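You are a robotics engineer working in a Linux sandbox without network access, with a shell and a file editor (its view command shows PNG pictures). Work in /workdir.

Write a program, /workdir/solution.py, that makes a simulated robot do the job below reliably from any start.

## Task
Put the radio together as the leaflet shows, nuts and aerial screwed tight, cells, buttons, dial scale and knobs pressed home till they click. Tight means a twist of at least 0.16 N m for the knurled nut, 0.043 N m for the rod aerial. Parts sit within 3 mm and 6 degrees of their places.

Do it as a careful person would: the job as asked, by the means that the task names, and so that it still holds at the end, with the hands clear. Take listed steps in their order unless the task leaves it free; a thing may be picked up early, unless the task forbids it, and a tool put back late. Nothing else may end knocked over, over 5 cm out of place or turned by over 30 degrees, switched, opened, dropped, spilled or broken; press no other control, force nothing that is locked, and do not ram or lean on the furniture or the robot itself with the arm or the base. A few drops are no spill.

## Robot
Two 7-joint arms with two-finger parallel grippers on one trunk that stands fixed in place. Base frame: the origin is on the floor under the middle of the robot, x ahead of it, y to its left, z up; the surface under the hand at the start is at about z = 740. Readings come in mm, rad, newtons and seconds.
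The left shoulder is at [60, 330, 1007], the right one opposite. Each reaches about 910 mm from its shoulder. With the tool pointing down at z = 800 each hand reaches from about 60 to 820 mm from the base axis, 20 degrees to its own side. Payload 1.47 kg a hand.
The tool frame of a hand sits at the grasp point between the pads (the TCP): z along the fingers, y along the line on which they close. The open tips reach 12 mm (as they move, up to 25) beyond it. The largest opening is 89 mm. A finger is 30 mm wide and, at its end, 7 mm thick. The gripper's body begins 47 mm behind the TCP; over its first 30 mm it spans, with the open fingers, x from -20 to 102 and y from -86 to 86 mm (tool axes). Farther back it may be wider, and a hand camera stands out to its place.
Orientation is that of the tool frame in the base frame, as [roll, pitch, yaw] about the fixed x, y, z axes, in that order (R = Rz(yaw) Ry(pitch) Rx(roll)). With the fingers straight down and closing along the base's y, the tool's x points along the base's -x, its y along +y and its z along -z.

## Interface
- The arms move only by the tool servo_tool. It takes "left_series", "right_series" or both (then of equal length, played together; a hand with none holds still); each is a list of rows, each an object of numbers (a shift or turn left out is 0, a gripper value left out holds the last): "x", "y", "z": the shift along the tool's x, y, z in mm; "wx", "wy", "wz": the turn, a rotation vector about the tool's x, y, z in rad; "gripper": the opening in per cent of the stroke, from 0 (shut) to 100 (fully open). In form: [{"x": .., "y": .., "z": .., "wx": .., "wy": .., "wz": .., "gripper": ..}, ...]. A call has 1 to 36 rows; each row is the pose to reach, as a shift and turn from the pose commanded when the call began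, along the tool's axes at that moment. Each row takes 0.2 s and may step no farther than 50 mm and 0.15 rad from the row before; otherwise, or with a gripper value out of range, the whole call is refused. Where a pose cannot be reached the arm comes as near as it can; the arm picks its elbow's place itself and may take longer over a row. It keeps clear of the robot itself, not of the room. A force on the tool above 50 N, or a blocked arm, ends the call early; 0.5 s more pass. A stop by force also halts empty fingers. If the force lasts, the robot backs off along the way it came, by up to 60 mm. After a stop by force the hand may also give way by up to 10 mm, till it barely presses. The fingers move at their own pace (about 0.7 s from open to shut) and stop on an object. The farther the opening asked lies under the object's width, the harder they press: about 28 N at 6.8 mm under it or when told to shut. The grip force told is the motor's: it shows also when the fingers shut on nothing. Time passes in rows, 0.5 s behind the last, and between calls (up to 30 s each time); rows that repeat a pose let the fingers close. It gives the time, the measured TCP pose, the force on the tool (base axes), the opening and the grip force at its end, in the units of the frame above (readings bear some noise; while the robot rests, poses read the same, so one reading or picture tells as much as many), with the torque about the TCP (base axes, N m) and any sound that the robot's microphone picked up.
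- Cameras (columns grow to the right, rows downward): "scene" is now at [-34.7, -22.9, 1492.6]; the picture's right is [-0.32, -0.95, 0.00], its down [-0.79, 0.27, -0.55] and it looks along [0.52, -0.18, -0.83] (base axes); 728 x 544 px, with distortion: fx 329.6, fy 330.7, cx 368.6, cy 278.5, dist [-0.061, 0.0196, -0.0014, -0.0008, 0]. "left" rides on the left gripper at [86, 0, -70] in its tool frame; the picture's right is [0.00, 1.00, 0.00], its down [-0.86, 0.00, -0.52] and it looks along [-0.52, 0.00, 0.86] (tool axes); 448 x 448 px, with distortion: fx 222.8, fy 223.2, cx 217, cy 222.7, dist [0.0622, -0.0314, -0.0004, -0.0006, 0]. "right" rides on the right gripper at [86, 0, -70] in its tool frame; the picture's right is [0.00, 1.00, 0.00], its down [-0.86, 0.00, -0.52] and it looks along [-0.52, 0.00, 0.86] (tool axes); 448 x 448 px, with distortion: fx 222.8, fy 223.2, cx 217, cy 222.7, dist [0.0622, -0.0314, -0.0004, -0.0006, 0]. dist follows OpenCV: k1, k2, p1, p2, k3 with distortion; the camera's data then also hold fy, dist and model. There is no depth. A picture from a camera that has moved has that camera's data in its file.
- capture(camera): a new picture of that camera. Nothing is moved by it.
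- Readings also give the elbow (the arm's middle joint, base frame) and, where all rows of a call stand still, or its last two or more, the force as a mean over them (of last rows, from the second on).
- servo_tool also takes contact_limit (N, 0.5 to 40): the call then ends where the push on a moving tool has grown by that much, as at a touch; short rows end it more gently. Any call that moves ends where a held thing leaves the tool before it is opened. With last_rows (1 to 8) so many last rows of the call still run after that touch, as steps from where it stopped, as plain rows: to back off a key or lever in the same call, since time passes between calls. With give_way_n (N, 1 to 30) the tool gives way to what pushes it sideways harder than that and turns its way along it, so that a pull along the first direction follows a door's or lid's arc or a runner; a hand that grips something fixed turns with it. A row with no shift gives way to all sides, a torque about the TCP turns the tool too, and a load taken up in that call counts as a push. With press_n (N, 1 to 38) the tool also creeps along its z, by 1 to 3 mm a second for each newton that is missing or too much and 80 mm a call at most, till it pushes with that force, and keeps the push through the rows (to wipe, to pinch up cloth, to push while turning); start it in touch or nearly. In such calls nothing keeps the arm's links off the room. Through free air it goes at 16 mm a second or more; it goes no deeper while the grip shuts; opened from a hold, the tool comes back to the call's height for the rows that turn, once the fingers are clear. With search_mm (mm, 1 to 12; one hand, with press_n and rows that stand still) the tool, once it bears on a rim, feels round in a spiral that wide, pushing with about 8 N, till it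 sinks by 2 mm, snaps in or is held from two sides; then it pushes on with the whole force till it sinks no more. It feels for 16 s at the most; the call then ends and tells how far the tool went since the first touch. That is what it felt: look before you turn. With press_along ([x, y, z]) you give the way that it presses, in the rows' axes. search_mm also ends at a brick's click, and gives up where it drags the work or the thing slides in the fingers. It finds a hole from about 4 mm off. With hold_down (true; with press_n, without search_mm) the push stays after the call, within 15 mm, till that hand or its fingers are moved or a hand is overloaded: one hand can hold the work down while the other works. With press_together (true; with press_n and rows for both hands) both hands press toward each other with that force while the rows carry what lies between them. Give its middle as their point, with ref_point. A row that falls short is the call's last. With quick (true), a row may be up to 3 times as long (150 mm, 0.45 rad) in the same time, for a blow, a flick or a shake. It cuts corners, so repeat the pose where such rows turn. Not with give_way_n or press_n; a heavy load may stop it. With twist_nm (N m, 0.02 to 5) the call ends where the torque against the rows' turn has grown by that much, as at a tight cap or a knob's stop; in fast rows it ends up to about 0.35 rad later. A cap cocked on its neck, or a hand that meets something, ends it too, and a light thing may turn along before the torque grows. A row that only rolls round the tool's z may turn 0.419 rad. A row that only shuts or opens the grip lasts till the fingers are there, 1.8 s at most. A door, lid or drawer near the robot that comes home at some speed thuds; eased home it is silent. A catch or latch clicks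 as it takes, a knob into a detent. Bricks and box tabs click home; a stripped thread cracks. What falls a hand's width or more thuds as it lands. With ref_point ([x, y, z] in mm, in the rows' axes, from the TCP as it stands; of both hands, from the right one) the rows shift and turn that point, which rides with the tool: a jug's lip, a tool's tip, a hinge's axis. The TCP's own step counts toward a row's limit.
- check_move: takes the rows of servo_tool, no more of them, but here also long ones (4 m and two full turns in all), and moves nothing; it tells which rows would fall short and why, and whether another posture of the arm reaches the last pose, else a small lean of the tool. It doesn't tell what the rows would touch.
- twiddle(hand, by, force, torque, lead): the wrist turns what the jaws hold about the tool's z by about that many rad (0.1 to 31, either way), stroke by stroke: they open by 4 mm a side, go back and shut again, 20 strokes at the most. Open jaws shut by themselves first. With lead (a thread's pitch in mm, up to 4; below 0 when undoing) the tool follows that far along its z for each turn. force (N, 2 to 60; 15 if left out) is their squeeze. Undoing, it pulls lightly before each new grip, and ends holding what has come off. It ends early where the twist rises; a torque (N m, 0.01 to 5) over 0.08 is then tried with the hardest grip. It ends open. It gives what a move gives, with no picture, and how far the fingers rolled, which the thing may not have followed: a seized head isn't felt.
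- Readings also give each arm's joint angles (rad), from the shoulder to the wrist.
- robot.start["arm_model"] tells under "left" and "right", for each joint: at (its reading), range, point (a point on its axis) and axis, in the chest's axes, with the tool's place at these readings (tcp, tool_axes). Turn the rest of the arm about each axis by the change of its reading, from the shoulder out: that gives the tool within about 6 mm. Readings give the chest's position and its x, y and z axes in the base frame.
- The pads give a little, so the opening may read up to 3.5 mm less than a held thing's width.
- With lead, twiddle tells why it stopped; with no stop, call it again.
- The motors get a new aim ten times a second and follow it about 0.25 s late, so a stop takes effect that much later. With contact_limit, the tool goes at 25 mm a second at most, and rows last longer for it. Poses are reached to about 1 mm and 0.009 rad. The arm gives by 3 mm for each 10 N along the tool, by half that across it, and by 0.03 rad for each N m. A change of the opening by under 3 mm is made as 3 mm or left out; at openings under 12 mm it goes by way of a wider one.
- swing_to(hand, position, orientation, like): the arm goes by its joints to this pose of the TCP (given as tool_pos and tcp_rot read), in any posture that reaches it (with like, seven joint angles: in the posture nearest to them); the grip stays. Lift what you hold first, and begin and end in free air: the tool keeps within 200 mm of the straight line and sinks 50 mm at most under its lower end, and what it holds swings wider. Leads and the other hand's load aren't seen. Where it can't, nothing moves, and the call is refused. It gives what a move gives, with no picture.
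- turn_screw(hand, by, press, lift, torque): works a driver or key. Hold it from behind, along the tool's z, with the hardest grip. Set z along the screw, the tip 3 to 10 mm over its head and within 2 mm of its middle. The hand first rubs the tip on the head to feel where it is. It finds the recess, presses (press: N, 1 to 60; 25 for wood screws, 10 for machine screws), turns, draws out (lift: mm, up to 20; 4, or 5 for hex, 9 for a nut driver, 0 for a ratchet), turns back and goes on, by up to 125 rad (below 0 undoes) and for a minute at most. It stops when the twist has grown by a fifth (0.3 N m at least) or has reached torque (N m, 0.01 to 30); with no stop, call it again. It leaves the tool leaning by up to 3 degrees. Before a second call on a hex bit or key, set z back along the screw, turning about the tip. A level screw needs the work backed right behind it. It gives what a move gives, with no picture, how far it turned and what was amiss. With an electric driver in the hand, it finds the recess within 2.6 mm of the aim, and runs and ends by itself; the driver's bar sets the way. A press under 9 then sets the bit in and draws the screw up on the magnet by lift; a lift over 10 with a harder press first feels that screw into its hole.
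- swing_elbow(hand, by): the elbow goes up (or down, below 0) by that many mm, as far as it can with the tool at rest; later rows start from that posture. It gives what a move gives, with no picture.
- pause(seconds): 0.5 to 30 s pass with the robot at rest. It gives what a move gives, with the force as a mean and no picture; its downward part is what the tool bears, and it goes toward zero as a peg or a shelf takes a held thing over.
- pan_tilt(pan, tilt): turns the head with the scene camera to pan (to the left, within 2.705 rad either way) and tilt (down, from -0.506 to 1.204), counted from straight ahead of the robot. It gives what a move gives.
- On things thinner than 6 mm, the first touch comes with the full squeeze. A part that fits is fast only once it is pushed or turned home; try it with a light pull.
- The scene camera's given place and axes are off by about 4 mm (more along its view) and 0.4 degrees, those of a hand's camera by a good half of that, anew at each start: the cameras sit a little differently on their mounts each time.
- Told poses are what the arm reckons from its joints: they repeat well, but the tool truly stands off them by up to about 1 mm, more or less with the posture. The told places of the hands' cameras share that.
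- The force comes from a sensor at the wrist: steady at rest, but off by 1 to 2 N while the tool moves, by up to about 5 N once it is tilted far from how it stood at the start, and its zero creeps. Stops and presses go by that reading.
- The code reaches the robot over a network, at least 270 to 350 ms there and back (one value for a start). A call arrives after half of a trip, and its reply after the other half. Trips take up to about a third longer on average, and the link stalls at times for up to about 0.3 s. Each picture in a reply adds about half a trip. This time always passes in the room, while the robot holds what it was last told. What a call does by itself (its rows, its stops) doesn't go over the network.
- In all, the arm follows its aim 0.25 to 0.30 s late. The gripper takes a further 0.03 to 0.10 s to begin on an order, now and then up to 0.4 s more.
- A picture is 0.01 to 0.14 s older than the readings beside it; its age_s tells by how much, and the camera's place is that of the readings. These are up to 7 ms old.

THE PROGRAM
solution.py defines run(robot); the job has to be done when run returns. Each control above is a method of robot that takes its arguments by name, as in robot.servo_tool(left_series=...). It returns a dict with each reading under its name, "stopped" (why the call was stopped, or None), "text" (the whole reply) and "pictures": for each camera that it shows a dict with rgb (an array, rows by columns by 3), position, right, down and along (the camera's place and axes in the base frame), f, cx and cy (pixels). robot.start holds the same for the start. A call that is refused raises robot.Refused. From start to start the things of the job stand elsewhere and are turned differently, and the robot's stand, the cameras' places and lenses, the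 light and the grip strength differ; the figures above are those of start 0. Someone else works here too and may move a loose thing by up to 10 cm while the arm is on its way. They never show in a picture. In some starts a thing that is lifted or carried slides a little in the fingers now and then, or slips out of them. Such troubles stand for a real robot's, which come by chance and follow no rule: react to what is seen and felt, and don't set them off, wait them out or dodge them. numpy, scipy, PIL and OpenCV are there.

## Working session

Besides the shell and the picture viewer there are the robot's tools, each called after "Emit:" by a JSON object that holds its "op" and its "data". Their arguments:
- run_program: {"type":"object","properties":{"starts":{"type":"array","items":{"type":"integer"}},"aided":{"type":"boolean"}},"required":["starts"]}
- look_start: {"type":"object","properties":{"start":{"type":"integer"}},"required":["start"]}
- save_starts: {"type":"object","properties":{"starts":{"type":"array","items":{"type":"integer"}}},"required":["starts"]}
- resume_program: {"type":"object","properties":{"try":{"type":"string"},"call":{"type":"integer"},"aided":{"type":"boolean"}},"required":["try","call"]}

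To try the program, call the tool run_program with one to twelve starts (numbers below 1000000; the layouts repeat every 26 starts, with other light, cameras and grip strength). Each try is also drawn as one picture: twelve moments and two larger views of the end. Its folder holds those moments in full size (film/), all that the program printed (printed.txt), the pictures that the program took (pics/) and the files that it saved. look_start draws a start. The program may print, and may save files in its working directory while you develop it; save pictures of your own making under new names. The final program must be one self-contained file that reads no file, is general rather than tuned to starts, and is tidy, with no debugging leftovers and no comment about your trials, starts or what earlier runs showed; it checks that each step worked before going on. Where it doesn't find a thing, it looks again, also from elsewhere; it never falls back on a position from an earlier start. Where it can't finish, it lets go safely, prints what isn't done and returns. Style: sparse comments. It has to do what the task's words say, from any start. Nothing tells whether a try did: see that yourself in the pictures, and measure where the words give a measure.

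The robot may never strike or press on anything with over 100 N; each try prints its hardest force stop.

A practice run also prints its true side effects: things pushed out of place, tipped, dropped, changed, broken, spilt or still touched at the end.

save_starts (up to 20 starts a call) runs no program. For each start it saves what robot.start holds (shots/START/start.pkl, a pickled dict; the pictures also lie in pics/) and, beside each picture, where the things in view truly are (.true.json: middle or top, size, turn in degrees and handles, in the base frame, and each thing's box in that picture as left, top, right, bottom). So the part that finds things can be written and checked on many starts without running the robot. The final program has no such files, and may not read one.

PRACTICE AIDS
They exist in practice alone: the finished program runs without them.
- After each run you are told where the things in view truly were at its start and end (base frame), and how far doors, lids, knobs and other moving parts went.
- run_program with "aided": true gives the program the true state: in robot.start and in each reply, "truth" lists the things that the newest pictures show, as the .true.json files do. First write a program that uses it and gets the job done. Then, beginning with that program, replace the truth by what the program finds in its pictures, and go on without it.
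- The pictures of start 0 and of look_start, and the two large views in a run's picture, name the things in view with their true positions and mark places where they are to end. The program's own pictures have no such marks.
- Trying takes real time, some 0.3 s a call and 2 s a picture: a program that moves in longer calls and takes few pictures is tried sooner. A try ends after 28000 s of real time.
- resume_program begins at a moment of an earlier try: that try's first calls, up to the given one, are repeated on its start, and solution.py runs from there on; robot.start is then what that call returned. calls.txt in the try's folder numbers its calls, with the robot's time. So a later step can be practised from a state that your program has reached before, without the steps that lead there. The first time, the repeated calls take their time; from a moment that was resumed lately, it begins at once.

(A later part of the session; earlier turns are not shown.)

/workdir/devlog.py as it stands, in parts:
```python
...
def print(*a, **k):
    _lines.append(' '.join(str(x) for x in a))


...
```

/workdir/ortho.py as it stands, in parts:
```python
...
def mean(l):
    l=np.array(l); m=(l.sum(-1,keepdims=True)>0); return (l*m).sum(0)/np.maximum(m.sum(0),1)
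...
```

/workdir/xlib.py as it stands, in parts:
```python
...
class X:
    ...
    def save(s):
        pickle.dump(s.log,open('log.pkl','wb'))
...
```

Emit:
{"op": "run_program", "data": {"starts": [142,143,144,145,146,147,148,149,150]}}

```text
start 142: the program ran to its end; ended at 1992 s after 917 calls; force stops 0; side effects: none; picture: runs/062_start142/film.png
truly, at the start (base frame, mm): radio chassis middle [538.0, -358.0, 796.0], turned -94.0 degrees; transformer middle [531.0, 179.0, 751.0], turned -72.0 degrees; square speaker middle [833.0, 34.0, 750.0], turned -111.0 degrees; amplifier board middle [695.0, -58.0, 783.0], turned -89.0 degrees; tuner board middle [697.0, -134.0, 778.0], turned -89.0 degrees; ferrite rod middle [384.0, -300.0, 746.0], turned -124.0 degrees; radio cabinet middle [781.0, -609.0, 784.0], turned 173.0 degrees; control panel middle [492.0, -625.0, 750.0], turned 119.0 degrees; carrying handle middle [661.0, -424.0, 758.0], turned -92.0 degrees; radio cell middle [604.0, 68.0, 761.0], turned 52.0 degrees; radio cell middle [358.0, -153.0, 753.0], turned -3.0 degrees; radio cell middle [714.0, -348.0, 753.0], turned 69.0 degrees; knurled nut middle [444.0, -409.0, 746.0], turned 39.0 degrees; knurled nut middle [661.0, 126.0, 746.0], turned 28.0 degrees; red band button middle [348.0, -75.0, 746.0], turned -124.0 degrees; yellow band button middle [367.0, -196.0, 746.0], turned 52.0 degrees
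truly, at the end (base frame, mm): radio chassis middle [531.0, -358.0, 796.0], turned -94.0 degrees; radio cabinet middle [531.0, -357.0, 790.0], turned -95.0 degrees; control panel middle [531.0, -357.0, 839.0], turned -95.0 degrees; carrying handle middle [531.0, -358.0, 856.0], turned 85.0 degrees; knurled nut middle [537.0, -283.0, 848.0], turned -176.0 degrees; knurled nut middle [525.0, -432.0, 848.0], turned -59.0 degrees; red band button middle [564.0, -306.0, 845.0], turned -179.0 degrees; volume knob middle [508.0, -295.0, 847.0], turned -133.0 degrees; tuning knob middle [498.0, -415.0, 847.0], turned 37.0 degrees; dial scale middle [503.0, -355.0, 850.0], turned -95.0 degrees; rod aerial middle [556.0, -404.0, 895.0], turned 173.0 degrees; battery carton middle [505.0, 468.0, 748.0], turned -95.0 degrees; brown return box right front ear middle [488.0, 565.0, 741.0], turned to -0.0 degrees (shut 90.0, open 0.0); brown return box inner wall middle [441.0, 678.0, 741.0], turned to 0.0 degrees (shut 90.0, open 0.0); brown return box wall top middle [465.0, 678.0, 741.0], turned to -0.0 degrees (shut 90.0, open 0.0); brown return box right side middle [578.0, 565.0, 741.0], turned to 0.0 degrees (shut 90.0, open 0.0)
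truly, parts that move: brown return box right front ear turns from 90 (shut) to 0 (open) degrees: -0 at the start, -0 to -0 on the way, -0 at the end; brown return box inner wall turns from 90 (shut) to 0 (open) degrees: 0 at the start, 0 to 0 on the way, 0 at the end; brown return box wall top turns from 90 (shut) to 0 (open) degrees: -0 at the start, -0 to -0 on the way, -0 at the end; brown return box right side turns from 90 (shut) to 0 (open) degrees: 0 at the start, 0 to 0 on the way, 0 at the end
rod: the rod has slipped out of the right hand
cabinet: the cabinet has slipped out of the right hand
cabinet: the fingers found 8.8 mm, not the cabinet
blue button: the blue button has slipped out of the right hand
aerial: the aerial has slipped out of the right hand
aerial: the aerial has slipped out of the right hand
aerial: the aerial has slipped out of the right hand
The radio is put together.

start 143: the program ran to its end; ended at 1700 s after 718 calls; force stops 0; side effects: none; picture: runs/062_start143/film.png
truly, at the start (base frame, mm): radio chassis middle [504.0, -333.0, 796.0], turned -158.0 degrees; transformer middle [445.0, 79.0, 751.0], turned -34.0 degrees; square speaker middle [434.0, -92.0, 750.0], turned -22.0 degrees; amplifier board middle [704.0, -63.0, 783.0], turned -90.0 degrees; tuner board middle [705.0, -139.0, 778.0], turned -90.0 degrees; ferrite rod middle [619.0, 149.0, 746.0], turned 96.0 degrees; radio cabinet middle [757.0, -619.0, 784.0], turned 21.0 degrees; control panel middle [522.0, -613.0, 750.0], turned -154.0 degrees; carrying handle middle [696.0, -332.0, 758.0], turned -100.0 degrees; radio cell middle [532.0, -186.0, 761.0], turned 132.0 degrees; radio cell middle [832.0, 15.0, 753.0], turned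 74.0 degrees; radio cell middle [750.0, 90.0, 753.0], turned 8.0 degrees; knurled nut middle [661.0, -161.0, 754.0], turned 84.0 degrees; knurled nut middle [519.0, -481.0, 746.0], turned -146.0 degrees; red band button middle [626.0, -198.0, 754.0], turned 106.0 degrees; yellow band button middle [706.0, 33.0, 754.0], turned -13.0 degrees
truly, at the end (base frame, mm): radio chassis middle [502.0, -334.0, 796.0], turned -159.0 degrees; radio cabinet middle [502.0, -334.0, 790.0], turned -159.0 degrees; control panel middle [502.0, -334.0, 839.0], turned -159.0 degrees; carrying handle middle [502.0, -334.0, 856.0], turned -159.0 degrees; knurled nut middle [431.0, -360.0, 848.0], turned 66.0 degrees; knurled nut middle [572.0, -307.0, 848.0], turned -144.0 degrees; yellow band button middle [539.0, -351.0, 845.0], turned -106.0 degrees; volume knob middle [549.0, -286.0, 847.0], turned 2.0 degrees; tuning knob middle [436.0, -329.0, 847.0], turned 117.0 degrees; dial scale middle [492.0, -307.0, 850.0], turned -159.0 degrees; rod aerial middle [471.0, -376.0, 895.0], turned -106.0 degrees; battery carton middle [505.0, 468.0, 748.0], turned -95.0 degrees; brown return box right front ear middle [488.0, 565.0, 741.0], turned to -0.0 degrees (shut 90.0, open 0.0); brown return box inner wall middle [440.0, 678.0, 741.0], turned to 0.0 degrees (shut 90.0, open 0.0); brown return box wall top middle [465.0, 678.0, 741.0], turned to -0.0 degrees (shut 90.0, open 0.0); brown return box right side middle [578.0, 565.0, 741.0], turned to 0.0 degrees (shut 90.0, open 0.0)
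truly, parts that move: brown return box right front ear turns from 90 (shut) to 0 (open) degrees: -0 at the start, -0 to -0 on the way, -0 at the end; brown return box inner wall turns from 90 (shut) to 0 (open) degrees: 0 at the start, 0 to 0 on the way, 0 at the end; brown return box wall top turns from 90 (shut) to 0 (open) degrees: -0 at the start, -0 to -0 on the way, -0 at the end; brown return box right side turns from 90 (shut) to 0 (open) degrees: 0 at the start, 0 to 0 on the way, 0 at the end
The radio is put together.

start 144: the program ran to its end; ended at 1631 s after 723 calls; force stops 0; side effects: none; picture: runs/062_start144/film.png
truly, at the start (base frame, mm): radio chassis middle [532.0, -344.0, 796.0], turned -97.0 degrees; transformer middle [710.0, -151.0, 751.0], turned 88.0 degrees; square speaker middle [591.0, 57.0, 758.0], turned 150.0 degrees; amplifier board middle [654.0, -13.0, 783.0], turned -90.0 degrees; tuner board middle [655.0, -89.0, 778.0], turned -90.0 degrees; ferrite rod middle [789.0, 66.0, 746.0], turned -165.0 degrees; radio cabinet middle [699.0, -588.0, 784.0], turned -107.0 degrees; control panel middle [327.0, -401.0, 750.0], turned 3.0 degrees; carrying handle middle [640.0, -331.0, 758.0], turned -92.0 degrees; radio cell middle [321.0, -151.0, 753.0], turned 145.0 degrees; radio cell middle [611.0, 193.0, 753.0], turned 39.0 degrees; radio cell middle [402.0, -228.0, 753.0], turned 163.0 degrees; knurled nut middle [697.0, -269.0, 746.0], turned -16.0 degrees; knurled nut middle [620.0, -116.0, 754.0], turned 52.0 degrees; red band button middle [355.0, 140.0, 746.0], turned -90.0 degrees; yellow band button middle [702.0, -219.0, 746.0], turned -179.0 degrees
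truly, at the end (base frame, mm): radio chassis middle [531.0, -346.0, 796.0], turned -97.0 degrees; radio cabinet middle [531.0, -346.0, 790.0], turned -97.0 degrees; control panel middle [531.0, -346.0, 839.0], turned -97.0 degrees; carrying handle middle [531.0, -347.0, 856.0], turned -97.0 degrees; knurled nut middle [540.0, -272.0, 848.0], turned -14.0 degrees; knurled nut middle [521.0, -420.0, 848.0], turned 48.0 degrees; red band button middle [566.0, -296.0, 845.0], turned -146.0 degrees; volume knob middle [511.0, -283.0, 847.0], turned 38.0 degrees; tuning knob middle [496.0, -402.0, 847.0], turned 40.0 degrees; dial scale middle [503.0, -342.0, 850.0], turned -97.0 degrees; rod aerial middle [554.0, -393.0, 895.0], turned -108.0 degrees; battery carton middle [455.0, 518.0, 748.0], turned -95.0 degrees; brown return box right front ear middle [438.0, 615.0, 741.0], turned to -0.0 degrees (shut 90.0, open 0.0); earphone case middle [580.0, 513.0, 750.0], turned -90.0 degrees; brown return box right side middle [528.0, 615.0, 741.0], turned to 0.0 degrees (shut 90.0, open 0.0); brown return box inner wall middle [390.0, 728.0, 741.0], turned to 0.0 degrees (shut 90.0, open 0.0)
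truly, parts that move: brown return box right front ear turns from 90 (shut) to 0 (open) degrees: -0 at the start, -0 to -0 on the way, -0 at the end; brown return box right side turns from 90 (shut) to 0 (open) degrees: 0 at the start, 0 to 0 on the way, 0 at the end; brown return box inner wall turns from 90 (shut) to 0 (open) degrees: 0 at the start, 0 to 0 on the way, 0 at the end
volume knob: the volume knob has slipped out of the right hand
The radio is put together.

start 145: the program ran to its end; ended at 1907 s after 835 calls; force stops 0; side effects: none; picture: runs/062_start145/film.png
truly, at the start (base frame, mm): radio chassis middle [424.0, -381.0, 796.0], turned -154.0 degrees; transformer middle [675.0, 19.0, 759.0], turned -67.0 degrees; square speaker middle [705.0, -21.0, 756.0], turned -164.0 degrees; amplifier board middle [654.0, -63.0, 783.0], turned -90.0 degrees; tuner board middle [655.0, -139.0, 778.0], turned -90.0 degrees; ferrite rod middle [387.0, 93.0, 746.0], turned 22.0 degrees; radio cabinet middle [659.0, -558.0, 784.0], turned -80.0 degrees; control panel middle [474.0, -625.0, 750.0], turned -140.0 degrees; carrying handle middle [636.0, -374.0, 758.0], turned -130.0 degrees; radio cell middle [552.0, 99.0, 753.0], turned 60.0 degrees; radio cell middle [702.0, -249.0, 753.0], turned 156.0 degrees; radio cell middle [459.0, -29.0, 761.0], turned 85.0 degrees; knurled nut middle [616.0, -75.0, 754.0], turned 141.0 degrees; knurled nut middle [358.0, -121.0, 746.0], turned 66.0 degrees; red band button middle [566.0, 32.0, 754.0], turned -58.0 degrees; yellow band button middle [503.0, -7.0, 754.0], turned 75.0 degrees
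truly, at the end (base frame, mm): radio chassis middle [419.0, -372.0, 796.0], turned -153.0 degrees; square speaker middle [442.0, -332.0, 780.0], turned -153.0 degrees; amplifier board middle [382.0, -382.0, 786.0], turned -153.0 degrees; tuner board middle [368.0, -361.0, 781.0], turned -153.0 degrees; radio cabinet middle [419.0, -371.0, 790.0], turned -153.0 degrees; control panel middle [419.0, -371.0, 839.0], turned -153.0 degrees; carrying handle middle [419.0, -371.0, 856.0], turned -153.0 degrees; knurled nut middle [353.0, -406.0, 848.0], turned 88.0 degrees; knurled nut middle [486.0, -337.0, 848.0], turned 7.0 degrees; red band button middle [481.0, -372.0, 845.0], turned -120.0 degrees; yellow band button middle [457.0, -384.0, 845.0], turned -39.0 degrees; blue band button middle [434.0, -396.0, 845.0], turned 89.0 degrees; volume knob middle [460.0, -319.0, 847.0], turned 46.0 degrees; tuning knob middle [353.0, -374.0, 847.0], turned 102.0 degrees; dial scale middle [406.0, -346.0, 850.0], turned -153.0 degrees; rod aerial middle [393.0, -417.0, 895.0], turned -99.0 degrees
transformer: the transformer has slipped out of the right hand
tuner: the tuner has slipped out of the right hand
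panel: the radio is not where it was
The radio is put together.

start 146: the program ran to its end; ended at 1633 s after 743 calls; force stops 0; side effects: none; picture: runs/062_start146/film.png
truly, at the start (base frame, mm): radio chassis middle [485.0, -373.0, 796.0], turned -1.0 degrees; transformer middle [451.0, -66.0, 751.0], turned 127.0 degrees; square speaker middle [445.0, -246.0, 750.0], turned 153.0 degrees; amplifier board middle [704.0, -63.0, 783.0], turned -90.0 degrees; tuner board middle [705.0, -139.0, 778.0], turned -90.0 degrees; ferrite rod middle [542.0, 109.0, 747.0], turned 175.0 degrees; radio cabinet middle [823.0, -582.0, 784.0], turned 3.0 degrees; control panel middle [620.0, -563.0, 750.0], turned -97.0 degrees; carrying handle middle [704.0, -331.0, 758.0], turned 40.0 degrees; radio cell middle [601.0, -203.0, 761.0], turned 40.0 degrees; radio cell middle [596.0, 165.0, 753.0], turned 135.0 degrees; radio cell middle [731.0, 66.0, 761.0], turned -167.0 degrees; knurled nut middle [739.0, -442.0, 746.0], turned -136.0 degrees; knurled nut middle [318.0, -90.0, 746.0], turned 33.0 degrees; red band button middle [655.0, 103.0, 746.0], turned 14.0 degrees; yellow band button middle [768.0, -13.0, 746.0], turned -67.0 degrees
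truly, at the end (base frame, mm): radio chassis middle [481.0, -383.0, 796.0], turned -11.0 degrees; radio cabinet middle [482.0, -383.0, 790.0], turned -11.0 degrees; control panel middle [482.0, -383.0, 839.0], turned -11.0 degrees; carrying handle middle [481.0, -383.0, 856.0], turned -11.0 degrees; knurled nut middle [408.0, -368.0, 848.0], turned -160.0 degrees; knurled nut middle [555.0, -397.0, 848.0], turned -39.0 degrees; red band button middle [434.0, -345.0, 845.0], turned 26.0 degrees; yellow band button middle [460.0, -349.0, 845.0], turned -174.0 degrees; blue band button middle [485.0, -354.0, 845.0], turned 111.0 degrees; volume knob middle [417.0, -399.0, 847.0], turned 10.0 degrees; tuning knob middle [535.0, -422.0, 847.0], turned 44.0 degrees; dial scale middle [476.0, -411.0, 850.0], turned -11.0 degrees; rod aerial middle [530.0, -363.0, 895.0], turned -128.0 degrees; battery carton middle [505.0, 468.0, 748.0], turned -95.0 degrees; brown return box right front ear middle [488.0, 565.0, 741.0], turned to -0.0 degrees (shut 90.0, open 0.0); brown return box inner wall middle [441.0, 678.0, 741.0], turned to 0.0 degrees (shut 90.0, open 0.0)
truly, parts that move: brown return box right front ear turns from 90 (shut) to 0 (open) degrees: -0 at the start, -0 to -0 on the way, -0 at the end; brown return box inner wall turns from 90 (shut) to 0 (open) degrees: 0 at the start, 0 to 0 on the way, 0 at the end
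cell: the fingers found 0.0 mm, not the cell
The radio is put together.

start 147: the program ran to its end; ended at 1978 s after 863 calls; force stops 0; side effects: none; picture: runs/062_start147/film.png
truly, at the start (base frame, mm): radio chassis middle [357.0, -366.0, 796.0], turned -8.0 degrees; transformer middle [406.0, -64.0, 751.0], turned -4.0 degrees; square speaker middle [703.0, 40.0, 756.0], turned -169.0 degrees; amplifier board middle [662.0, -23.0, 783.0], turned -88.0 degrees; tuner board middle [666.0, -99.0, 778.0], turned -88.0 degrees; ferrite rod middle [496.0, 29.0, 754.0], turned 178.0 degrees; radio cabinet middle [638.0, -618.0, 784.0], turned 81.0 degrees; control panel middle [392.0, -533.0, 750.0], turned -142.0 degrees; carrying handle middle [640.0, -388.0, 758.0], turned 171.0 degrees; radio cell middle [521.0, -205.0, 757.0], turned 110.0 degrees; radio cell middle [556.0, 197.0, 753.0], turned -8.0 degrees; radio cell middle [491.0, -305.0, 753.0], turned -122.0 degrees; knurled nut middle [374.0, -267.0, 746.0], turned 128.0 degrees; knurled nut middle [457.0, -125.0, 750.0], turned 47.0 degrees; red band button middle [519.0, -363.0, 746.0], turned -41.0 degrees; yellow band button middle [716.0, -143.0, 748.0], turned -88.0 degrees
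truly, at the end (base frame, mm): radio chassis middle [350.0, -363.0, 796.0], turned -7.0 degrees; radio cabinet middle [350.0, -363.0, 790.0], turned -8.0 degrees; control panel middle [350.0, -363.0, 839.0], turned -7.0 degrees; carrying handle middle [350.0, -363.0, 856.0], turned 173.0 degrees; knurled nut middle [275.0, -353.0, 848.0], turned 56.0 degrees; knurled nut middle [424.0, -372.0, 848.0], turned -30.0 degrees; red band button middle [300.0, -327.0, 845.0], turned 53.0 degrees; yellow band button middle [326.0, -330.0, 845.0], turned -87.0 degrees; blue band button middle [352.0, -334.0, 845.0], turned -175.0 degrees; volume knob middle [287.0, -383.0, 847.0], turned -154.0 degrees; tuning knob middle [406.0, -398.0, 847.0], turned -146.0 degrees; dial scale middle [346.0, -390.0, 850.0], turned -8.0 degrees; rod aerial middle [397.0, -339.0, 895.0], turned -108.0 degrees; battery carton middle [455.0, 518.0, 748.0], turned -95.0 degrees; brown return box right front ear middle [438.0, 615.0, 741.0], turned to -0.0 degrees (shut 90.0, open 0.0); earphone case middle [580.0, 513.0, 750.0], turned -90.0 degrees
truly, parts that move: brown return box right front ear turns from 90 (shut) to 0 (open) degrees: -0 at the start, -0 to -0 on the way, -0 at the end
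The radio is put together.

start 148: the program ran to its end; ended at 1507 s after 660 calls; force stops 0; side effects: none; picture: runs/062_start148/film.png
truly, at the start (base frame, mm): radio chassis middle [590.0, -322.0, 796.0], turned -89.0 degrees; transformer middle [358.0, -129.0, 751.0], turned -108.0 degrees; square speaker middle [753.0, 112.0, 756.0], turned 66.0 degrees; amplifier board middle [704.0, -13.0, 783.0], turned -90.0 degrees; tuner board middle [705.0, -89.0, 778.0], turned -90.0 degrees; ferrite rod middle [536.0, -180.0, 746.0], turned 2.0 degrees; radio cabinet middle [715.0, -612.0, 784.0], turned -48.0 degrees; control panel middle [436.0, -558.0, 750.0], turned -21.0 degrees; carrying handle middle [705.0, -368.0, 758.0], turned -109.0 degrees; radio cell middle [508.0, 15.0, 761.0], turned -128.0 degrees; radio cell middle [613.0, 218.0, 753.0], turned -37.0 degrees; radio cell middle [536.0, 95.0, 761.0], turned -4.0 degrees; knurled nut middle [386.0, -372.0, 746.0], turned -144.0 degrees; knurled nut middle [401.0, -197.0, 746.0], turned -166.0 degrees; yellow band button middle [494.0, -230.0, 746.0], turned -175.0 degrees; blue band button middle [703.0, -241.0, 746.0], turned 143.0 degrees
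truly, at the end (base frame, mm): radio chassis middle [589.0, -327.0, 796.0], turned -91.0 degrees; square speaker middle [564.0, -289.0, 780.0], turned 179.0 degrees; amplifier board middle [580.0, -365.0, 786.0], turned -91.0 degrees; radio cabinet middle [588.0, -327.0, 790.0], turned -91.0 degrees; control panel middle [589.0, -327.0, 839.0], turned -91.0 degrees; carrying handle middle [589.0, -327.0, 856.0], turned 89.0 degrees; knurled nut middle [590.0, -252.0, 848.0], turned -151.0 degrees; knurled nut middle [587.0, -402.0, 848.0], turned 152.0 degrees; red band button middle [619.0, -274.0, 845.0], turned 30.0 degrees; volume knob middle [562.0, -267.0, 847.0], turned -8.0 degrees; tuning knob middle [560.0, -387.0, 847.0], turned 120.0 degrees; dial scale middle [561.0, -327.0, 850.0], turned -91.0 degrees; rod aerial middle [617.0, -372.0, 895.0], turned -91.0 degrees; battery carton middle [505.0, 518.0, 748.0], turned -95.0 degrees; brown return box right front ear middle [488.0, 615.0, 741.0], turned to -0.0 degrees (shut 90.0, open 0.0)
truly, parts that move: brown return box right front ear turns from 90 (shut) to 0 (open) degrees: -0 at the start, -0 to -0 on the way, -0 at the end
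The radio is put together.

start 149: the program ran to its end; ended at 1627 s after 730 calls; force stops 0; side effects: none; picture: runs/062_start149/film.png
truly, at the start (base frame, mm): radio chassis middle [516.0, -303.0, 796.0], turned 83.0 degrees; transformer middle [478.0, 182.0, 751.0], turned -86.0 degrees; square speaker middle [724.0, 101.0, 750.0], turned -80.0 degrees; amplifier board middle [654.0, -13.0, 783.0], turned -90.0 degrees; tuner board middle [655.0, -89.0, 778.0], turned -90.0 degrees; ferrite rod middle [735.0, -5.0, 746.0], turned 108.0 degrees; radio cabinet middle [768.0, -562.0, 784.0], turned -146.0 degrees; control panel middle [451.0, -625.0, 750.0], turned 177.0 degrees; carrying handle middle [393.0, -352.0, 758.0], turned 62.0 degrees; radio cell middle [464.0, -167.0, 761.0], turned -87.0 degrees; radio cell middle [353.0, -150.0, 753.0], turned -103.0 degrees; radio cell middle [376.0, -110.0, 753.0], turned 113.0 degrees; knurled nut middle [685.0, 174.0, 746.0], turned 160.0 degrees; knurled nut middle [735.0, -258.0, 746.0], turned -6.0 degrees; red band button middle [607.0, -171.0, 754.0], turned -167.0 degrees; yellow band button middle [492.0, -106.0, 754.0], turned -49.0 degrees
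truly, at the end (base frame, mm): radio chassis middle [516.0, -308.0, 796.0], turned 82.0 degrees; radio cabinet middle [516.0, -308.0, 790.0], turned 82.0 degrees; control panel middle [517.0, -308.0, 839.0], turned 82.0 degrees; carrying handle middle [516.0, -308.0, 856.0], turned 82.0 degrees; knurled nut middle [527.0, -234.0, 848.0], turned 105.0 degrees; knurled nut middle [506.0, -382.0, 848.0], turned -59.0 degrees; red band button middle [480.0, -358.0, 845.0], turned 167.0 degrees; yellow band button middle [484.0, -332.0, 845.0], turned -83.0 degrees; blue band button middle [488.0, -306.0, 845.0], turned 72.0 degrees; volume knob middle [536.0, -372.0, 847.0], turned 120.0 degrees; tuning knob middle [553.0, -253.0, 847.0], turned 17.0 degrees; dial scale middle [544.0, -312.0, 850.0], turned 82.0 degrees; rod aerial middle [494.0, -261.0, 895.0], turned -86.0 degrees; battery carton middle [455.0, 518.0, 748.0], turned -95.0 degrees; earphone case middle [580.0, 513.0, 750.0], turned -90.0 degrees; brown return box right side middle [528.0, 615.0, 741.0], turned to 0.0 degrees (shut 90.0, open 0.0)
truly, parts that move: brown return box right side turns from 90 (shut) to 0 (open) degrees: 0 at the start, 0 to 0 on the way, 0 at the end
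volume knob: the volume knob has slipped out of the right hand
The radio is put together.

start 150: the program ran to its end; ended at 1624 s after 683 calls; force stops 0; side effects: none; picture: runs/062_start150/film.png
truly, at the start (base frame, mm): radio chassis middle [439.0, -325.0, 796.0], turned 38.0 degrees; transformer middle [366.0, -11.0, 751.0], turned -158.0 degrees; square speaker middle [541.0, -171.0, 758.0], turned -164.0 degrees; amplifier board middle [654.0, -13.0, 783.0], turned -90.0 degrees; tuner board middle [655.0, -89.0, 778.0], turned -90.0 degrees; ferrite rod middle [476.0, 106.0, 754.0], turned -68.0 degrees; radio cabinet middle [641.0, -558.0, 784.0], turned -173.0 degrees; control panel middle [430.0, -566.0, 750.0], turned 72.0 degrees; carrying handle middle [647.0, -276.0, 758.0], turned -87.0 degrees; radio cell middle [559.0, 200.0, 753.0], turned 12.0 degrees; radio cell middle [374.0, -176.0, 753.0], turned -120.0 degrees; radio cell middle [697.0, -299.0, 753.0], turned -120.0 degrees; knurled nut middle [390.0, 72.0, 746.0], turned -141.0 degrees; knurled nut middle [376.0, -66.0, 746.0], turned 165.0 degrees; red band button middle [415.0, -84.0, 746.0], turned 164.0 degrees; yellow band button middle [711.0, -101.0, 746.0], turned -105.0 degrees
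truly, at the end (base frame, mm): radio chassis middle [434.0, -326.0, 796.0], turned 37.0 degrees; radio cabinet middle [435.0, -326.0, 790.0], turned 37.0 degrees; control panel middle [435.0, -327.0, 839.0], turned 38.0 degrees; carrying handle middle [434.0, -327.0, 856.0], turned -142.0 degrees; knurled nut middle [494.0, -281.0, 848.0], turned 163.0 degrees; knurled nut middle [375.0, -372.0, 848.0], turned 90.0 degrees; red band button middle [374.0, -336.0, 845.0], turned 76.0 degrees; yellow band button middle [395.0, -321.0, 845.0], turned 54.0 degrees; blue band button middle [415.0, -305.0, 845.0], turned -83.0 degrees; volume knob middle [404.0, -385.0, 847.0], turned -73.0 degrees; tuning knob middle [499.0, -312.0, 847.0], turned 49.0 degrees; dial scale middle [452.0, -349.0, 850.0], turned 38.0 degrees; rod aerial middle [452.0, -277.0, 895.0], turned -111.0 degrees; battery carton middle [455.0, 518.0, 748.0], turned -95.0 degrees; brown return box right front ear middle [438.0, 615.0, 741.0], turned to -0.0 degrees (shut 90.0, open 0.0); earphone case middle [580.0, 513.0, 750.0], turned -90.0 degrees
truly, parts that move: brown return box right front ear turns from 90 (shut) to 0 (open) degrees: -0 at the start, -0 to -0 on the way, -0 at the end
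The radio is put together.
```

```bash
cd /workdir && ls runs/062_start142/film | head -20; python3 -c "
from PIL import Image
import glob
W=Image.new('RGB',(448*3,448*3))
for k,s in enumerate(range(142,151)):
    f=sorted(glob.glob(f'runs/062_start{s}/pics/*_right.png'),key=lambda p:int(p.split('/')[-1].split('_')[0]))[-2]
    W.paste(Image.open(f),(448*(k%3),448*(k//3)))
W.save('tmp/a.png')"
```

```text
00_0s.png
01_69s.png
02_108s.png
03_176s.png
04_278s.png
05_429s.png
06_587s.png
07_880s.png
08_1116s.png
09_1384s.png
10_1618s.png
11_1992s.png
```

View /workdir/tmp/a.png

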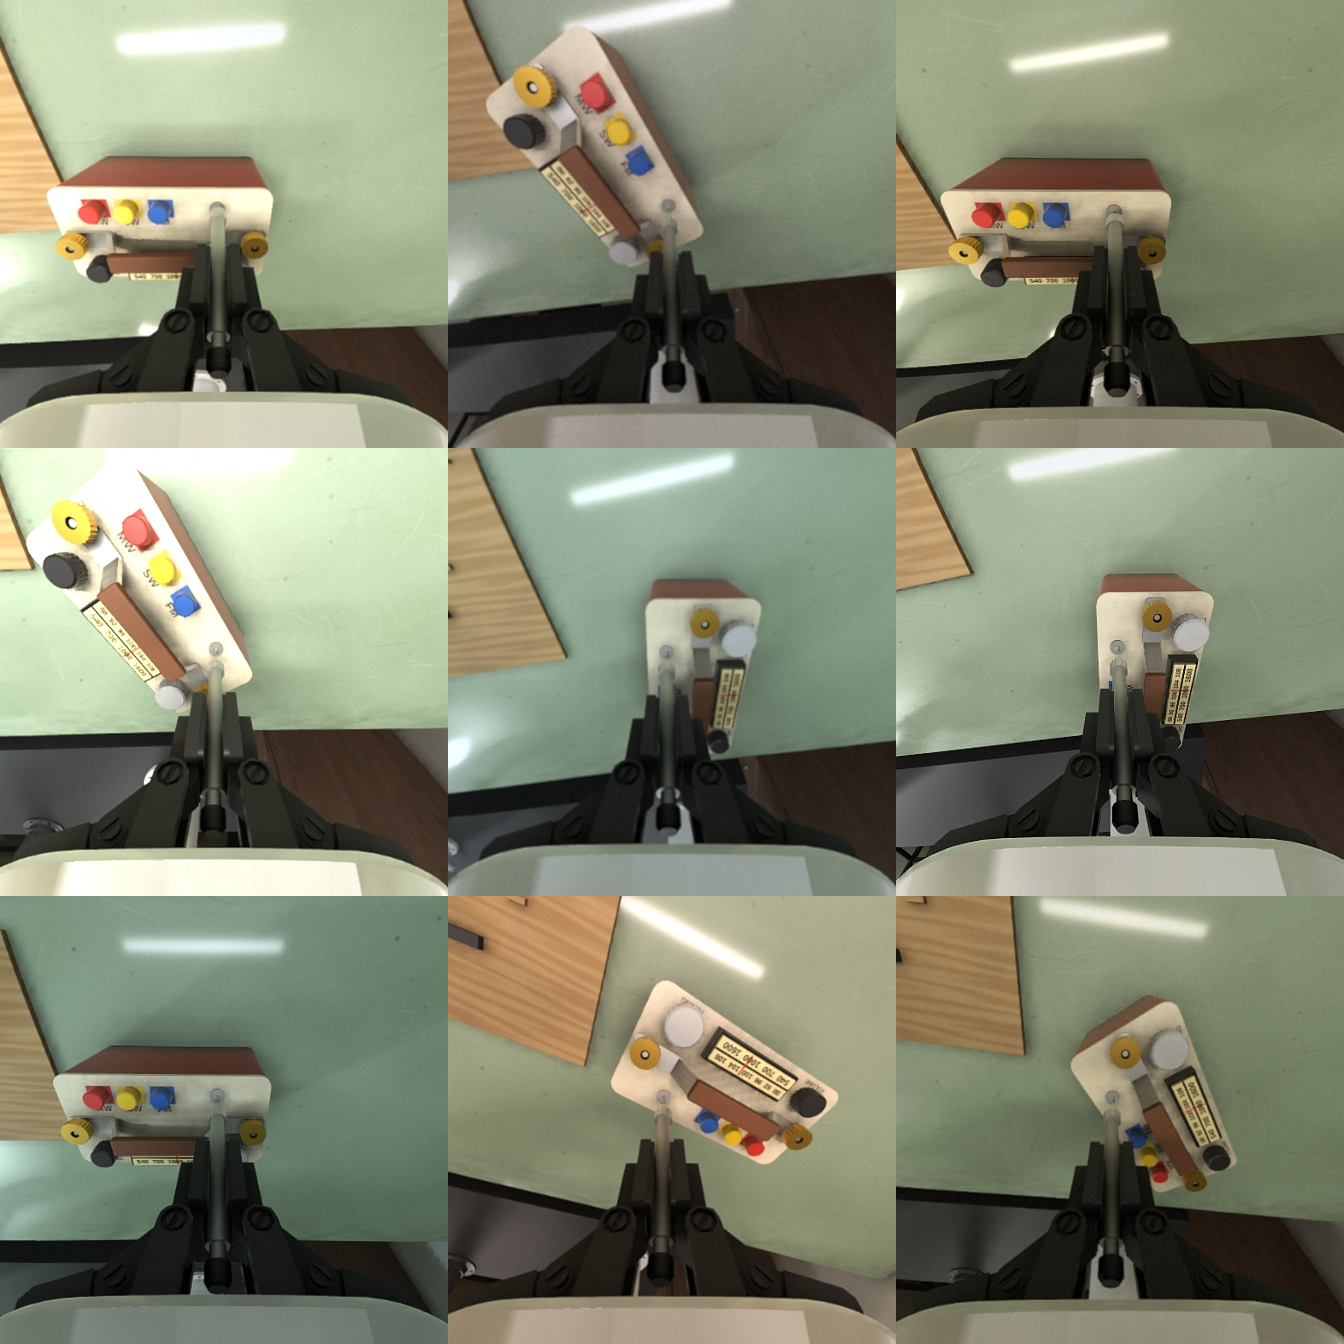

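View /workdir/runs/062_start142/film.png

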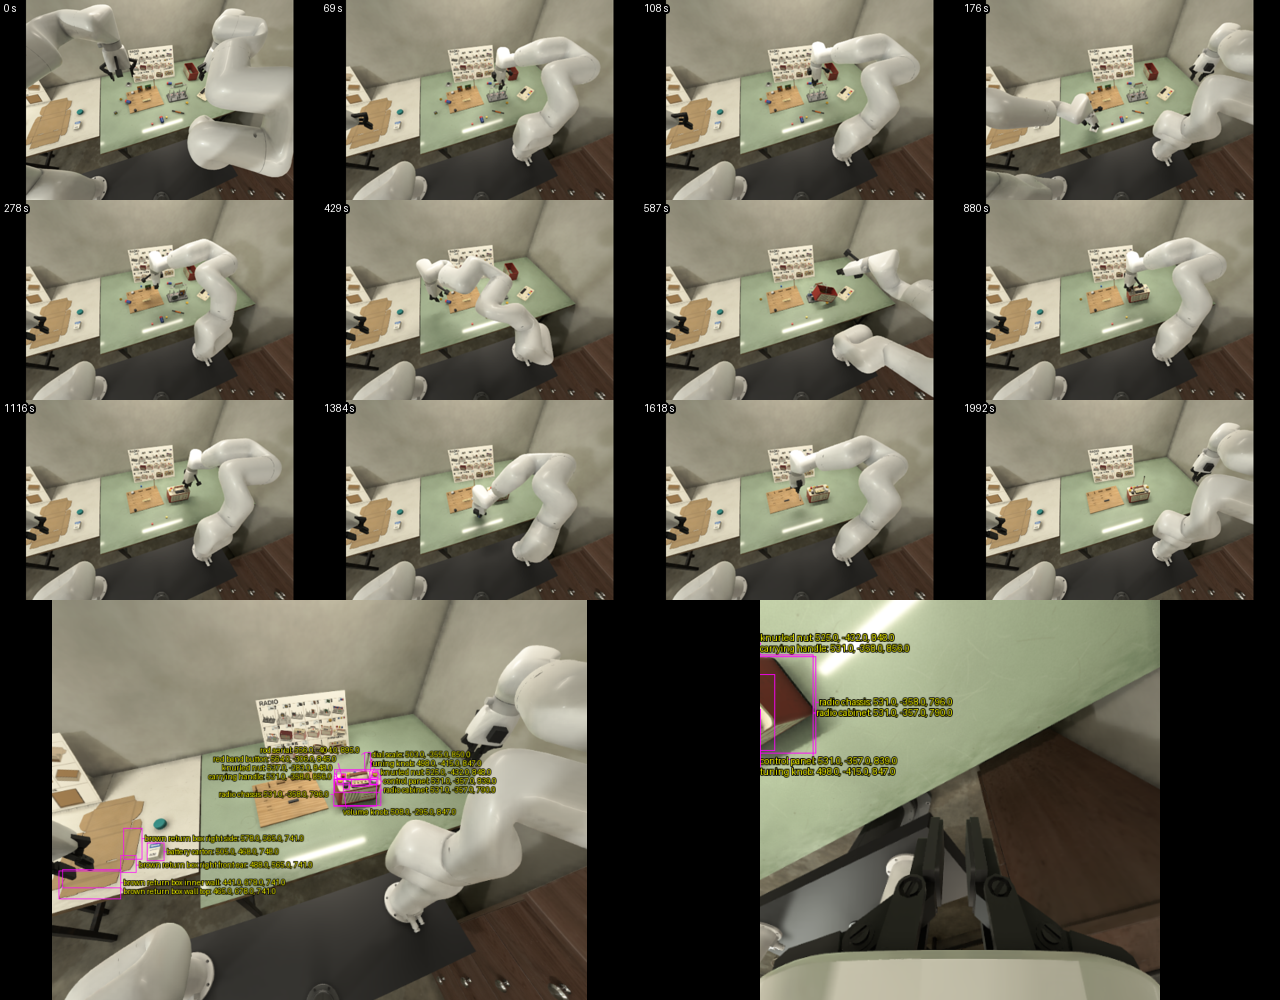

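```bash
cd /workdir && cat > inside.py <<'EOF'
import sys,glob,numpy as np
from PIL import Image
run,starts=sys.argv[1],sys.argv[2:]
W=Image.new('RGB',(448*3,448*((len(starts)+2)//3)))
for k,s in enumerate(starts):
    fs=sorted(glob.glob(f'runs/{run}_start{s}/pics/*_right.png'),key=lambda p:int(p.split('/')[-1].split('_')[0]))
    red=[]
    for f in fs:
        a=np.asarray(Image.open(f).convert('RGB').resize((112,112))).astype(float)
        red.append(((a[...,0]>2*a[...,1])&(a[...,0]>20)).mean())
    j=max(i for i,r in enumerate(red) if r>0.085 and red[i-1]>0.085 and red[i-2]>0.085)
    print(s,fs[j],np.round(red[j-3:j+3],2))
    W.paste(Image.open(fs[j]).point(lambda v:255*(v/255)**0.65),(448*(k%3),448*(k//3)))
W.save('tmp/a.png')
EOF
python3 inside.py 062 142 143 144 145 146 147 148 149 150
```

```text
Traceback (most recent call last):
  File "/workdir/inside.py", line 11, in <module>
    j=max(i for i,r in enumerate(red) if r>0.085 and red[i-1]>0.085 and red[i-2]>0.085)
ValueError: max() iterable argument is empty
```

View /workdir/tmp/a.png

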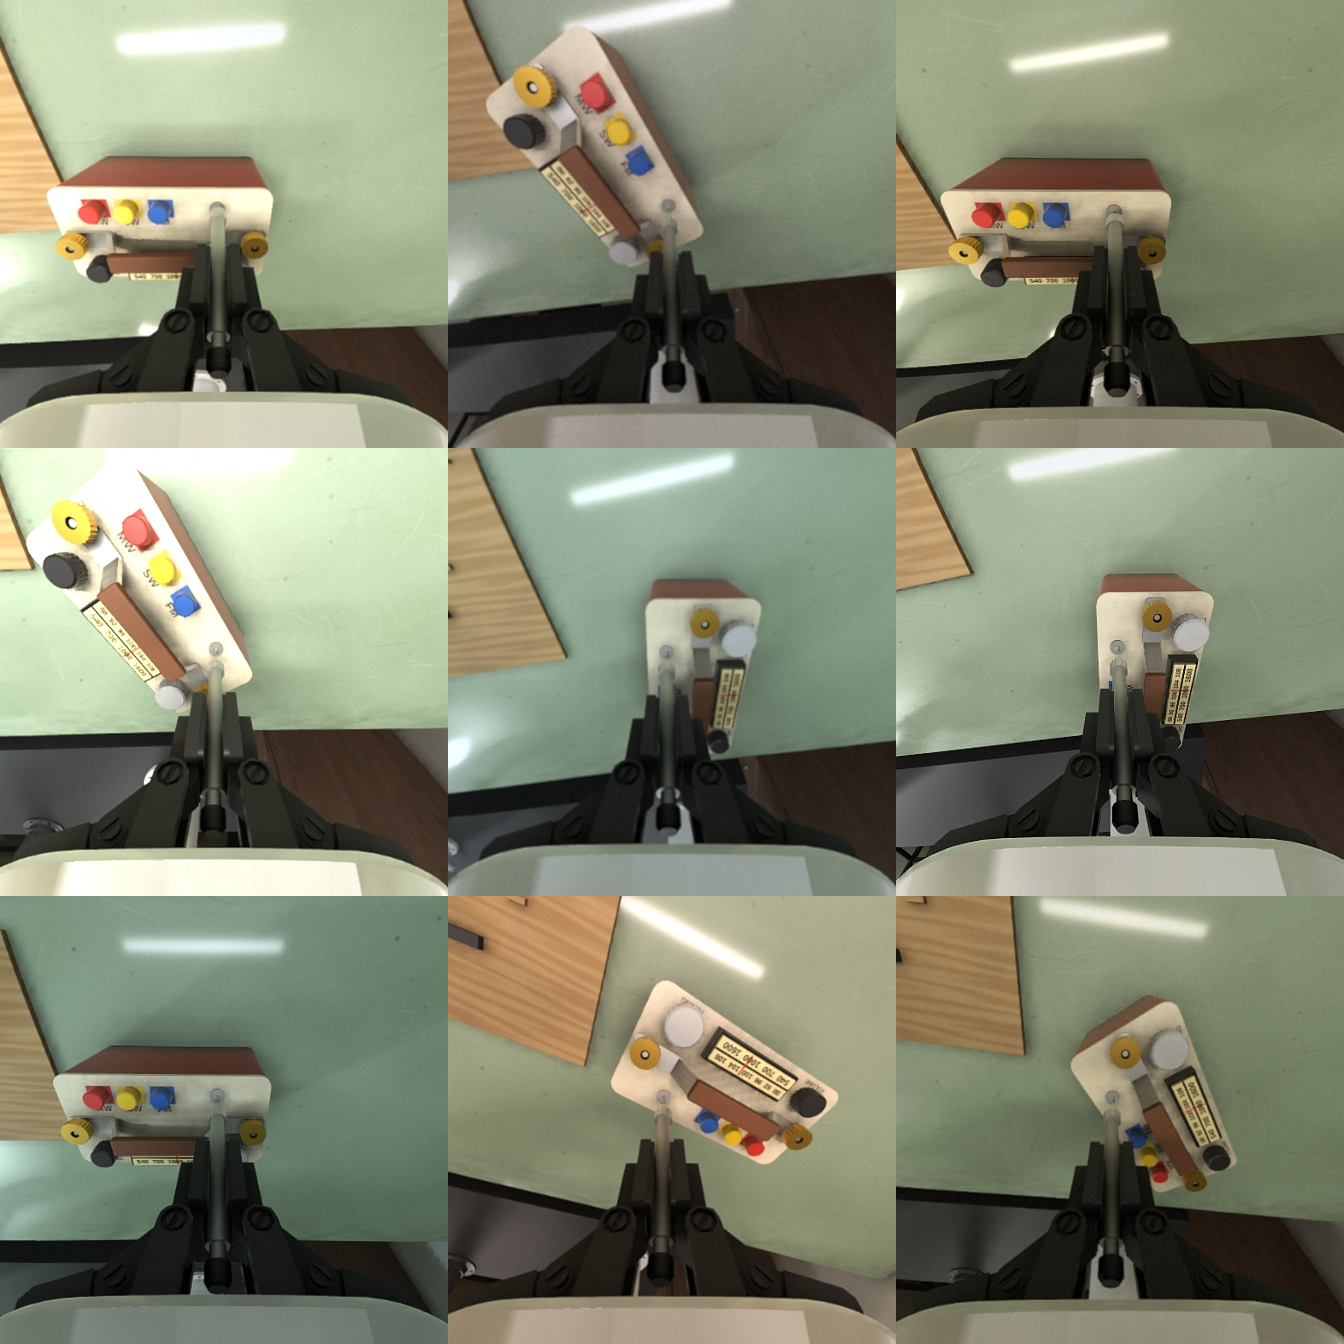

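```bash
cd /workdir && sed -i 's/j=max(i for i,r in enumerate(red) if r>0.085 and red\[i-1\]>0.085 and red\[i-2\]>0.085)/j=max(i for i,r in enumerate(red) if r>0.72*max(red))/; s/a\[...,0\]>2\*a\[...,1\]/a[...,0]>1.6*a[...,1]/' inside.py && python3 inside.py 062 142 143 144 145 146 147 148 149 150; ls runs/062_start142/pics | wc -l
```

```text
142 runs/062_start142/pics/421_right.png [0.05 0.04 0.17 0.17 0.08 0.05]
143 runs/062_start143/pics/382_right.png [0.08 0.07 0.17 0.17 0.06 0.  ]
144 runs/062_start144/pics/401_right.png [0.06 0.08 0.19 0.19 0.09 0.  ]
145 runs/062_start145/pics/537_right.png [0.04 0.05 0.18 0.18 0.09 0.  ]
146 runs/062_start146/pics/401_right.png [0.06 0.06 0.14 0.14 0.06 0.03]
147 runs/062_start147/pics/421_right.png [0.07 0.07 0.18 0.18 0.09 0.07]
148 runs/062_start148/pics/377_right.png [0.   0.   0.07 0.12 0.   0.  ]
149 runs/062_start149/pics/353_right.png [0.08 0.09 0.21 0.2  0.11 0.  ]
150 runs/062_start150/pics/320_right.png [0.08 0.1  0.19 0.19 0.09 0.  ]
324
```

```bash
cd /workdir && sed -i 's/W.paste(Image.open(fs\[j\])/W.paste(Image.open(fs[j+1])/; s/0.72\*max(red))/0.9*max(red))/' inside.py && python3 inside.py 062 142 143 144 145 146 147 148 149 150
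```

```text
142 runs/062_start142/pics/421_right.png [0.05 0.04 0.17 0.17 0.08 0.05]
143 runs/062_start143/pics/382_right.png [0.08 0.07 0.17 0.17 0.06 0.  ]
144 runs/062_start144/pics/401_right.png [0.06 0.08 0.19 0.19 0.09 0.  ]
145 runs/062_start145/pics/537_right.png [0.04 0.05 0.18 0.18 0.09 0.  ]
146 runs/062_start146/pics/401_right.png [0.06 0.06 0.14 0.14 0.06 0.03]
147 runs/062_start147/pics/421_right.png [0.07 0.07 0.18 0.18 0.09 0.07]
148 runs/062_start148/pics/339_right.png [0.05 0.06 0.16 0.16 0.08 0.  ]
149 runs/062_start149/pics/353_right.png [0.08 0.09 0.21 0.2  0.11 0.  ]
150 runs/062_start150/pics/320_right.png [0.08 0.1  0.19 0.19 0.09 0.  ]
```

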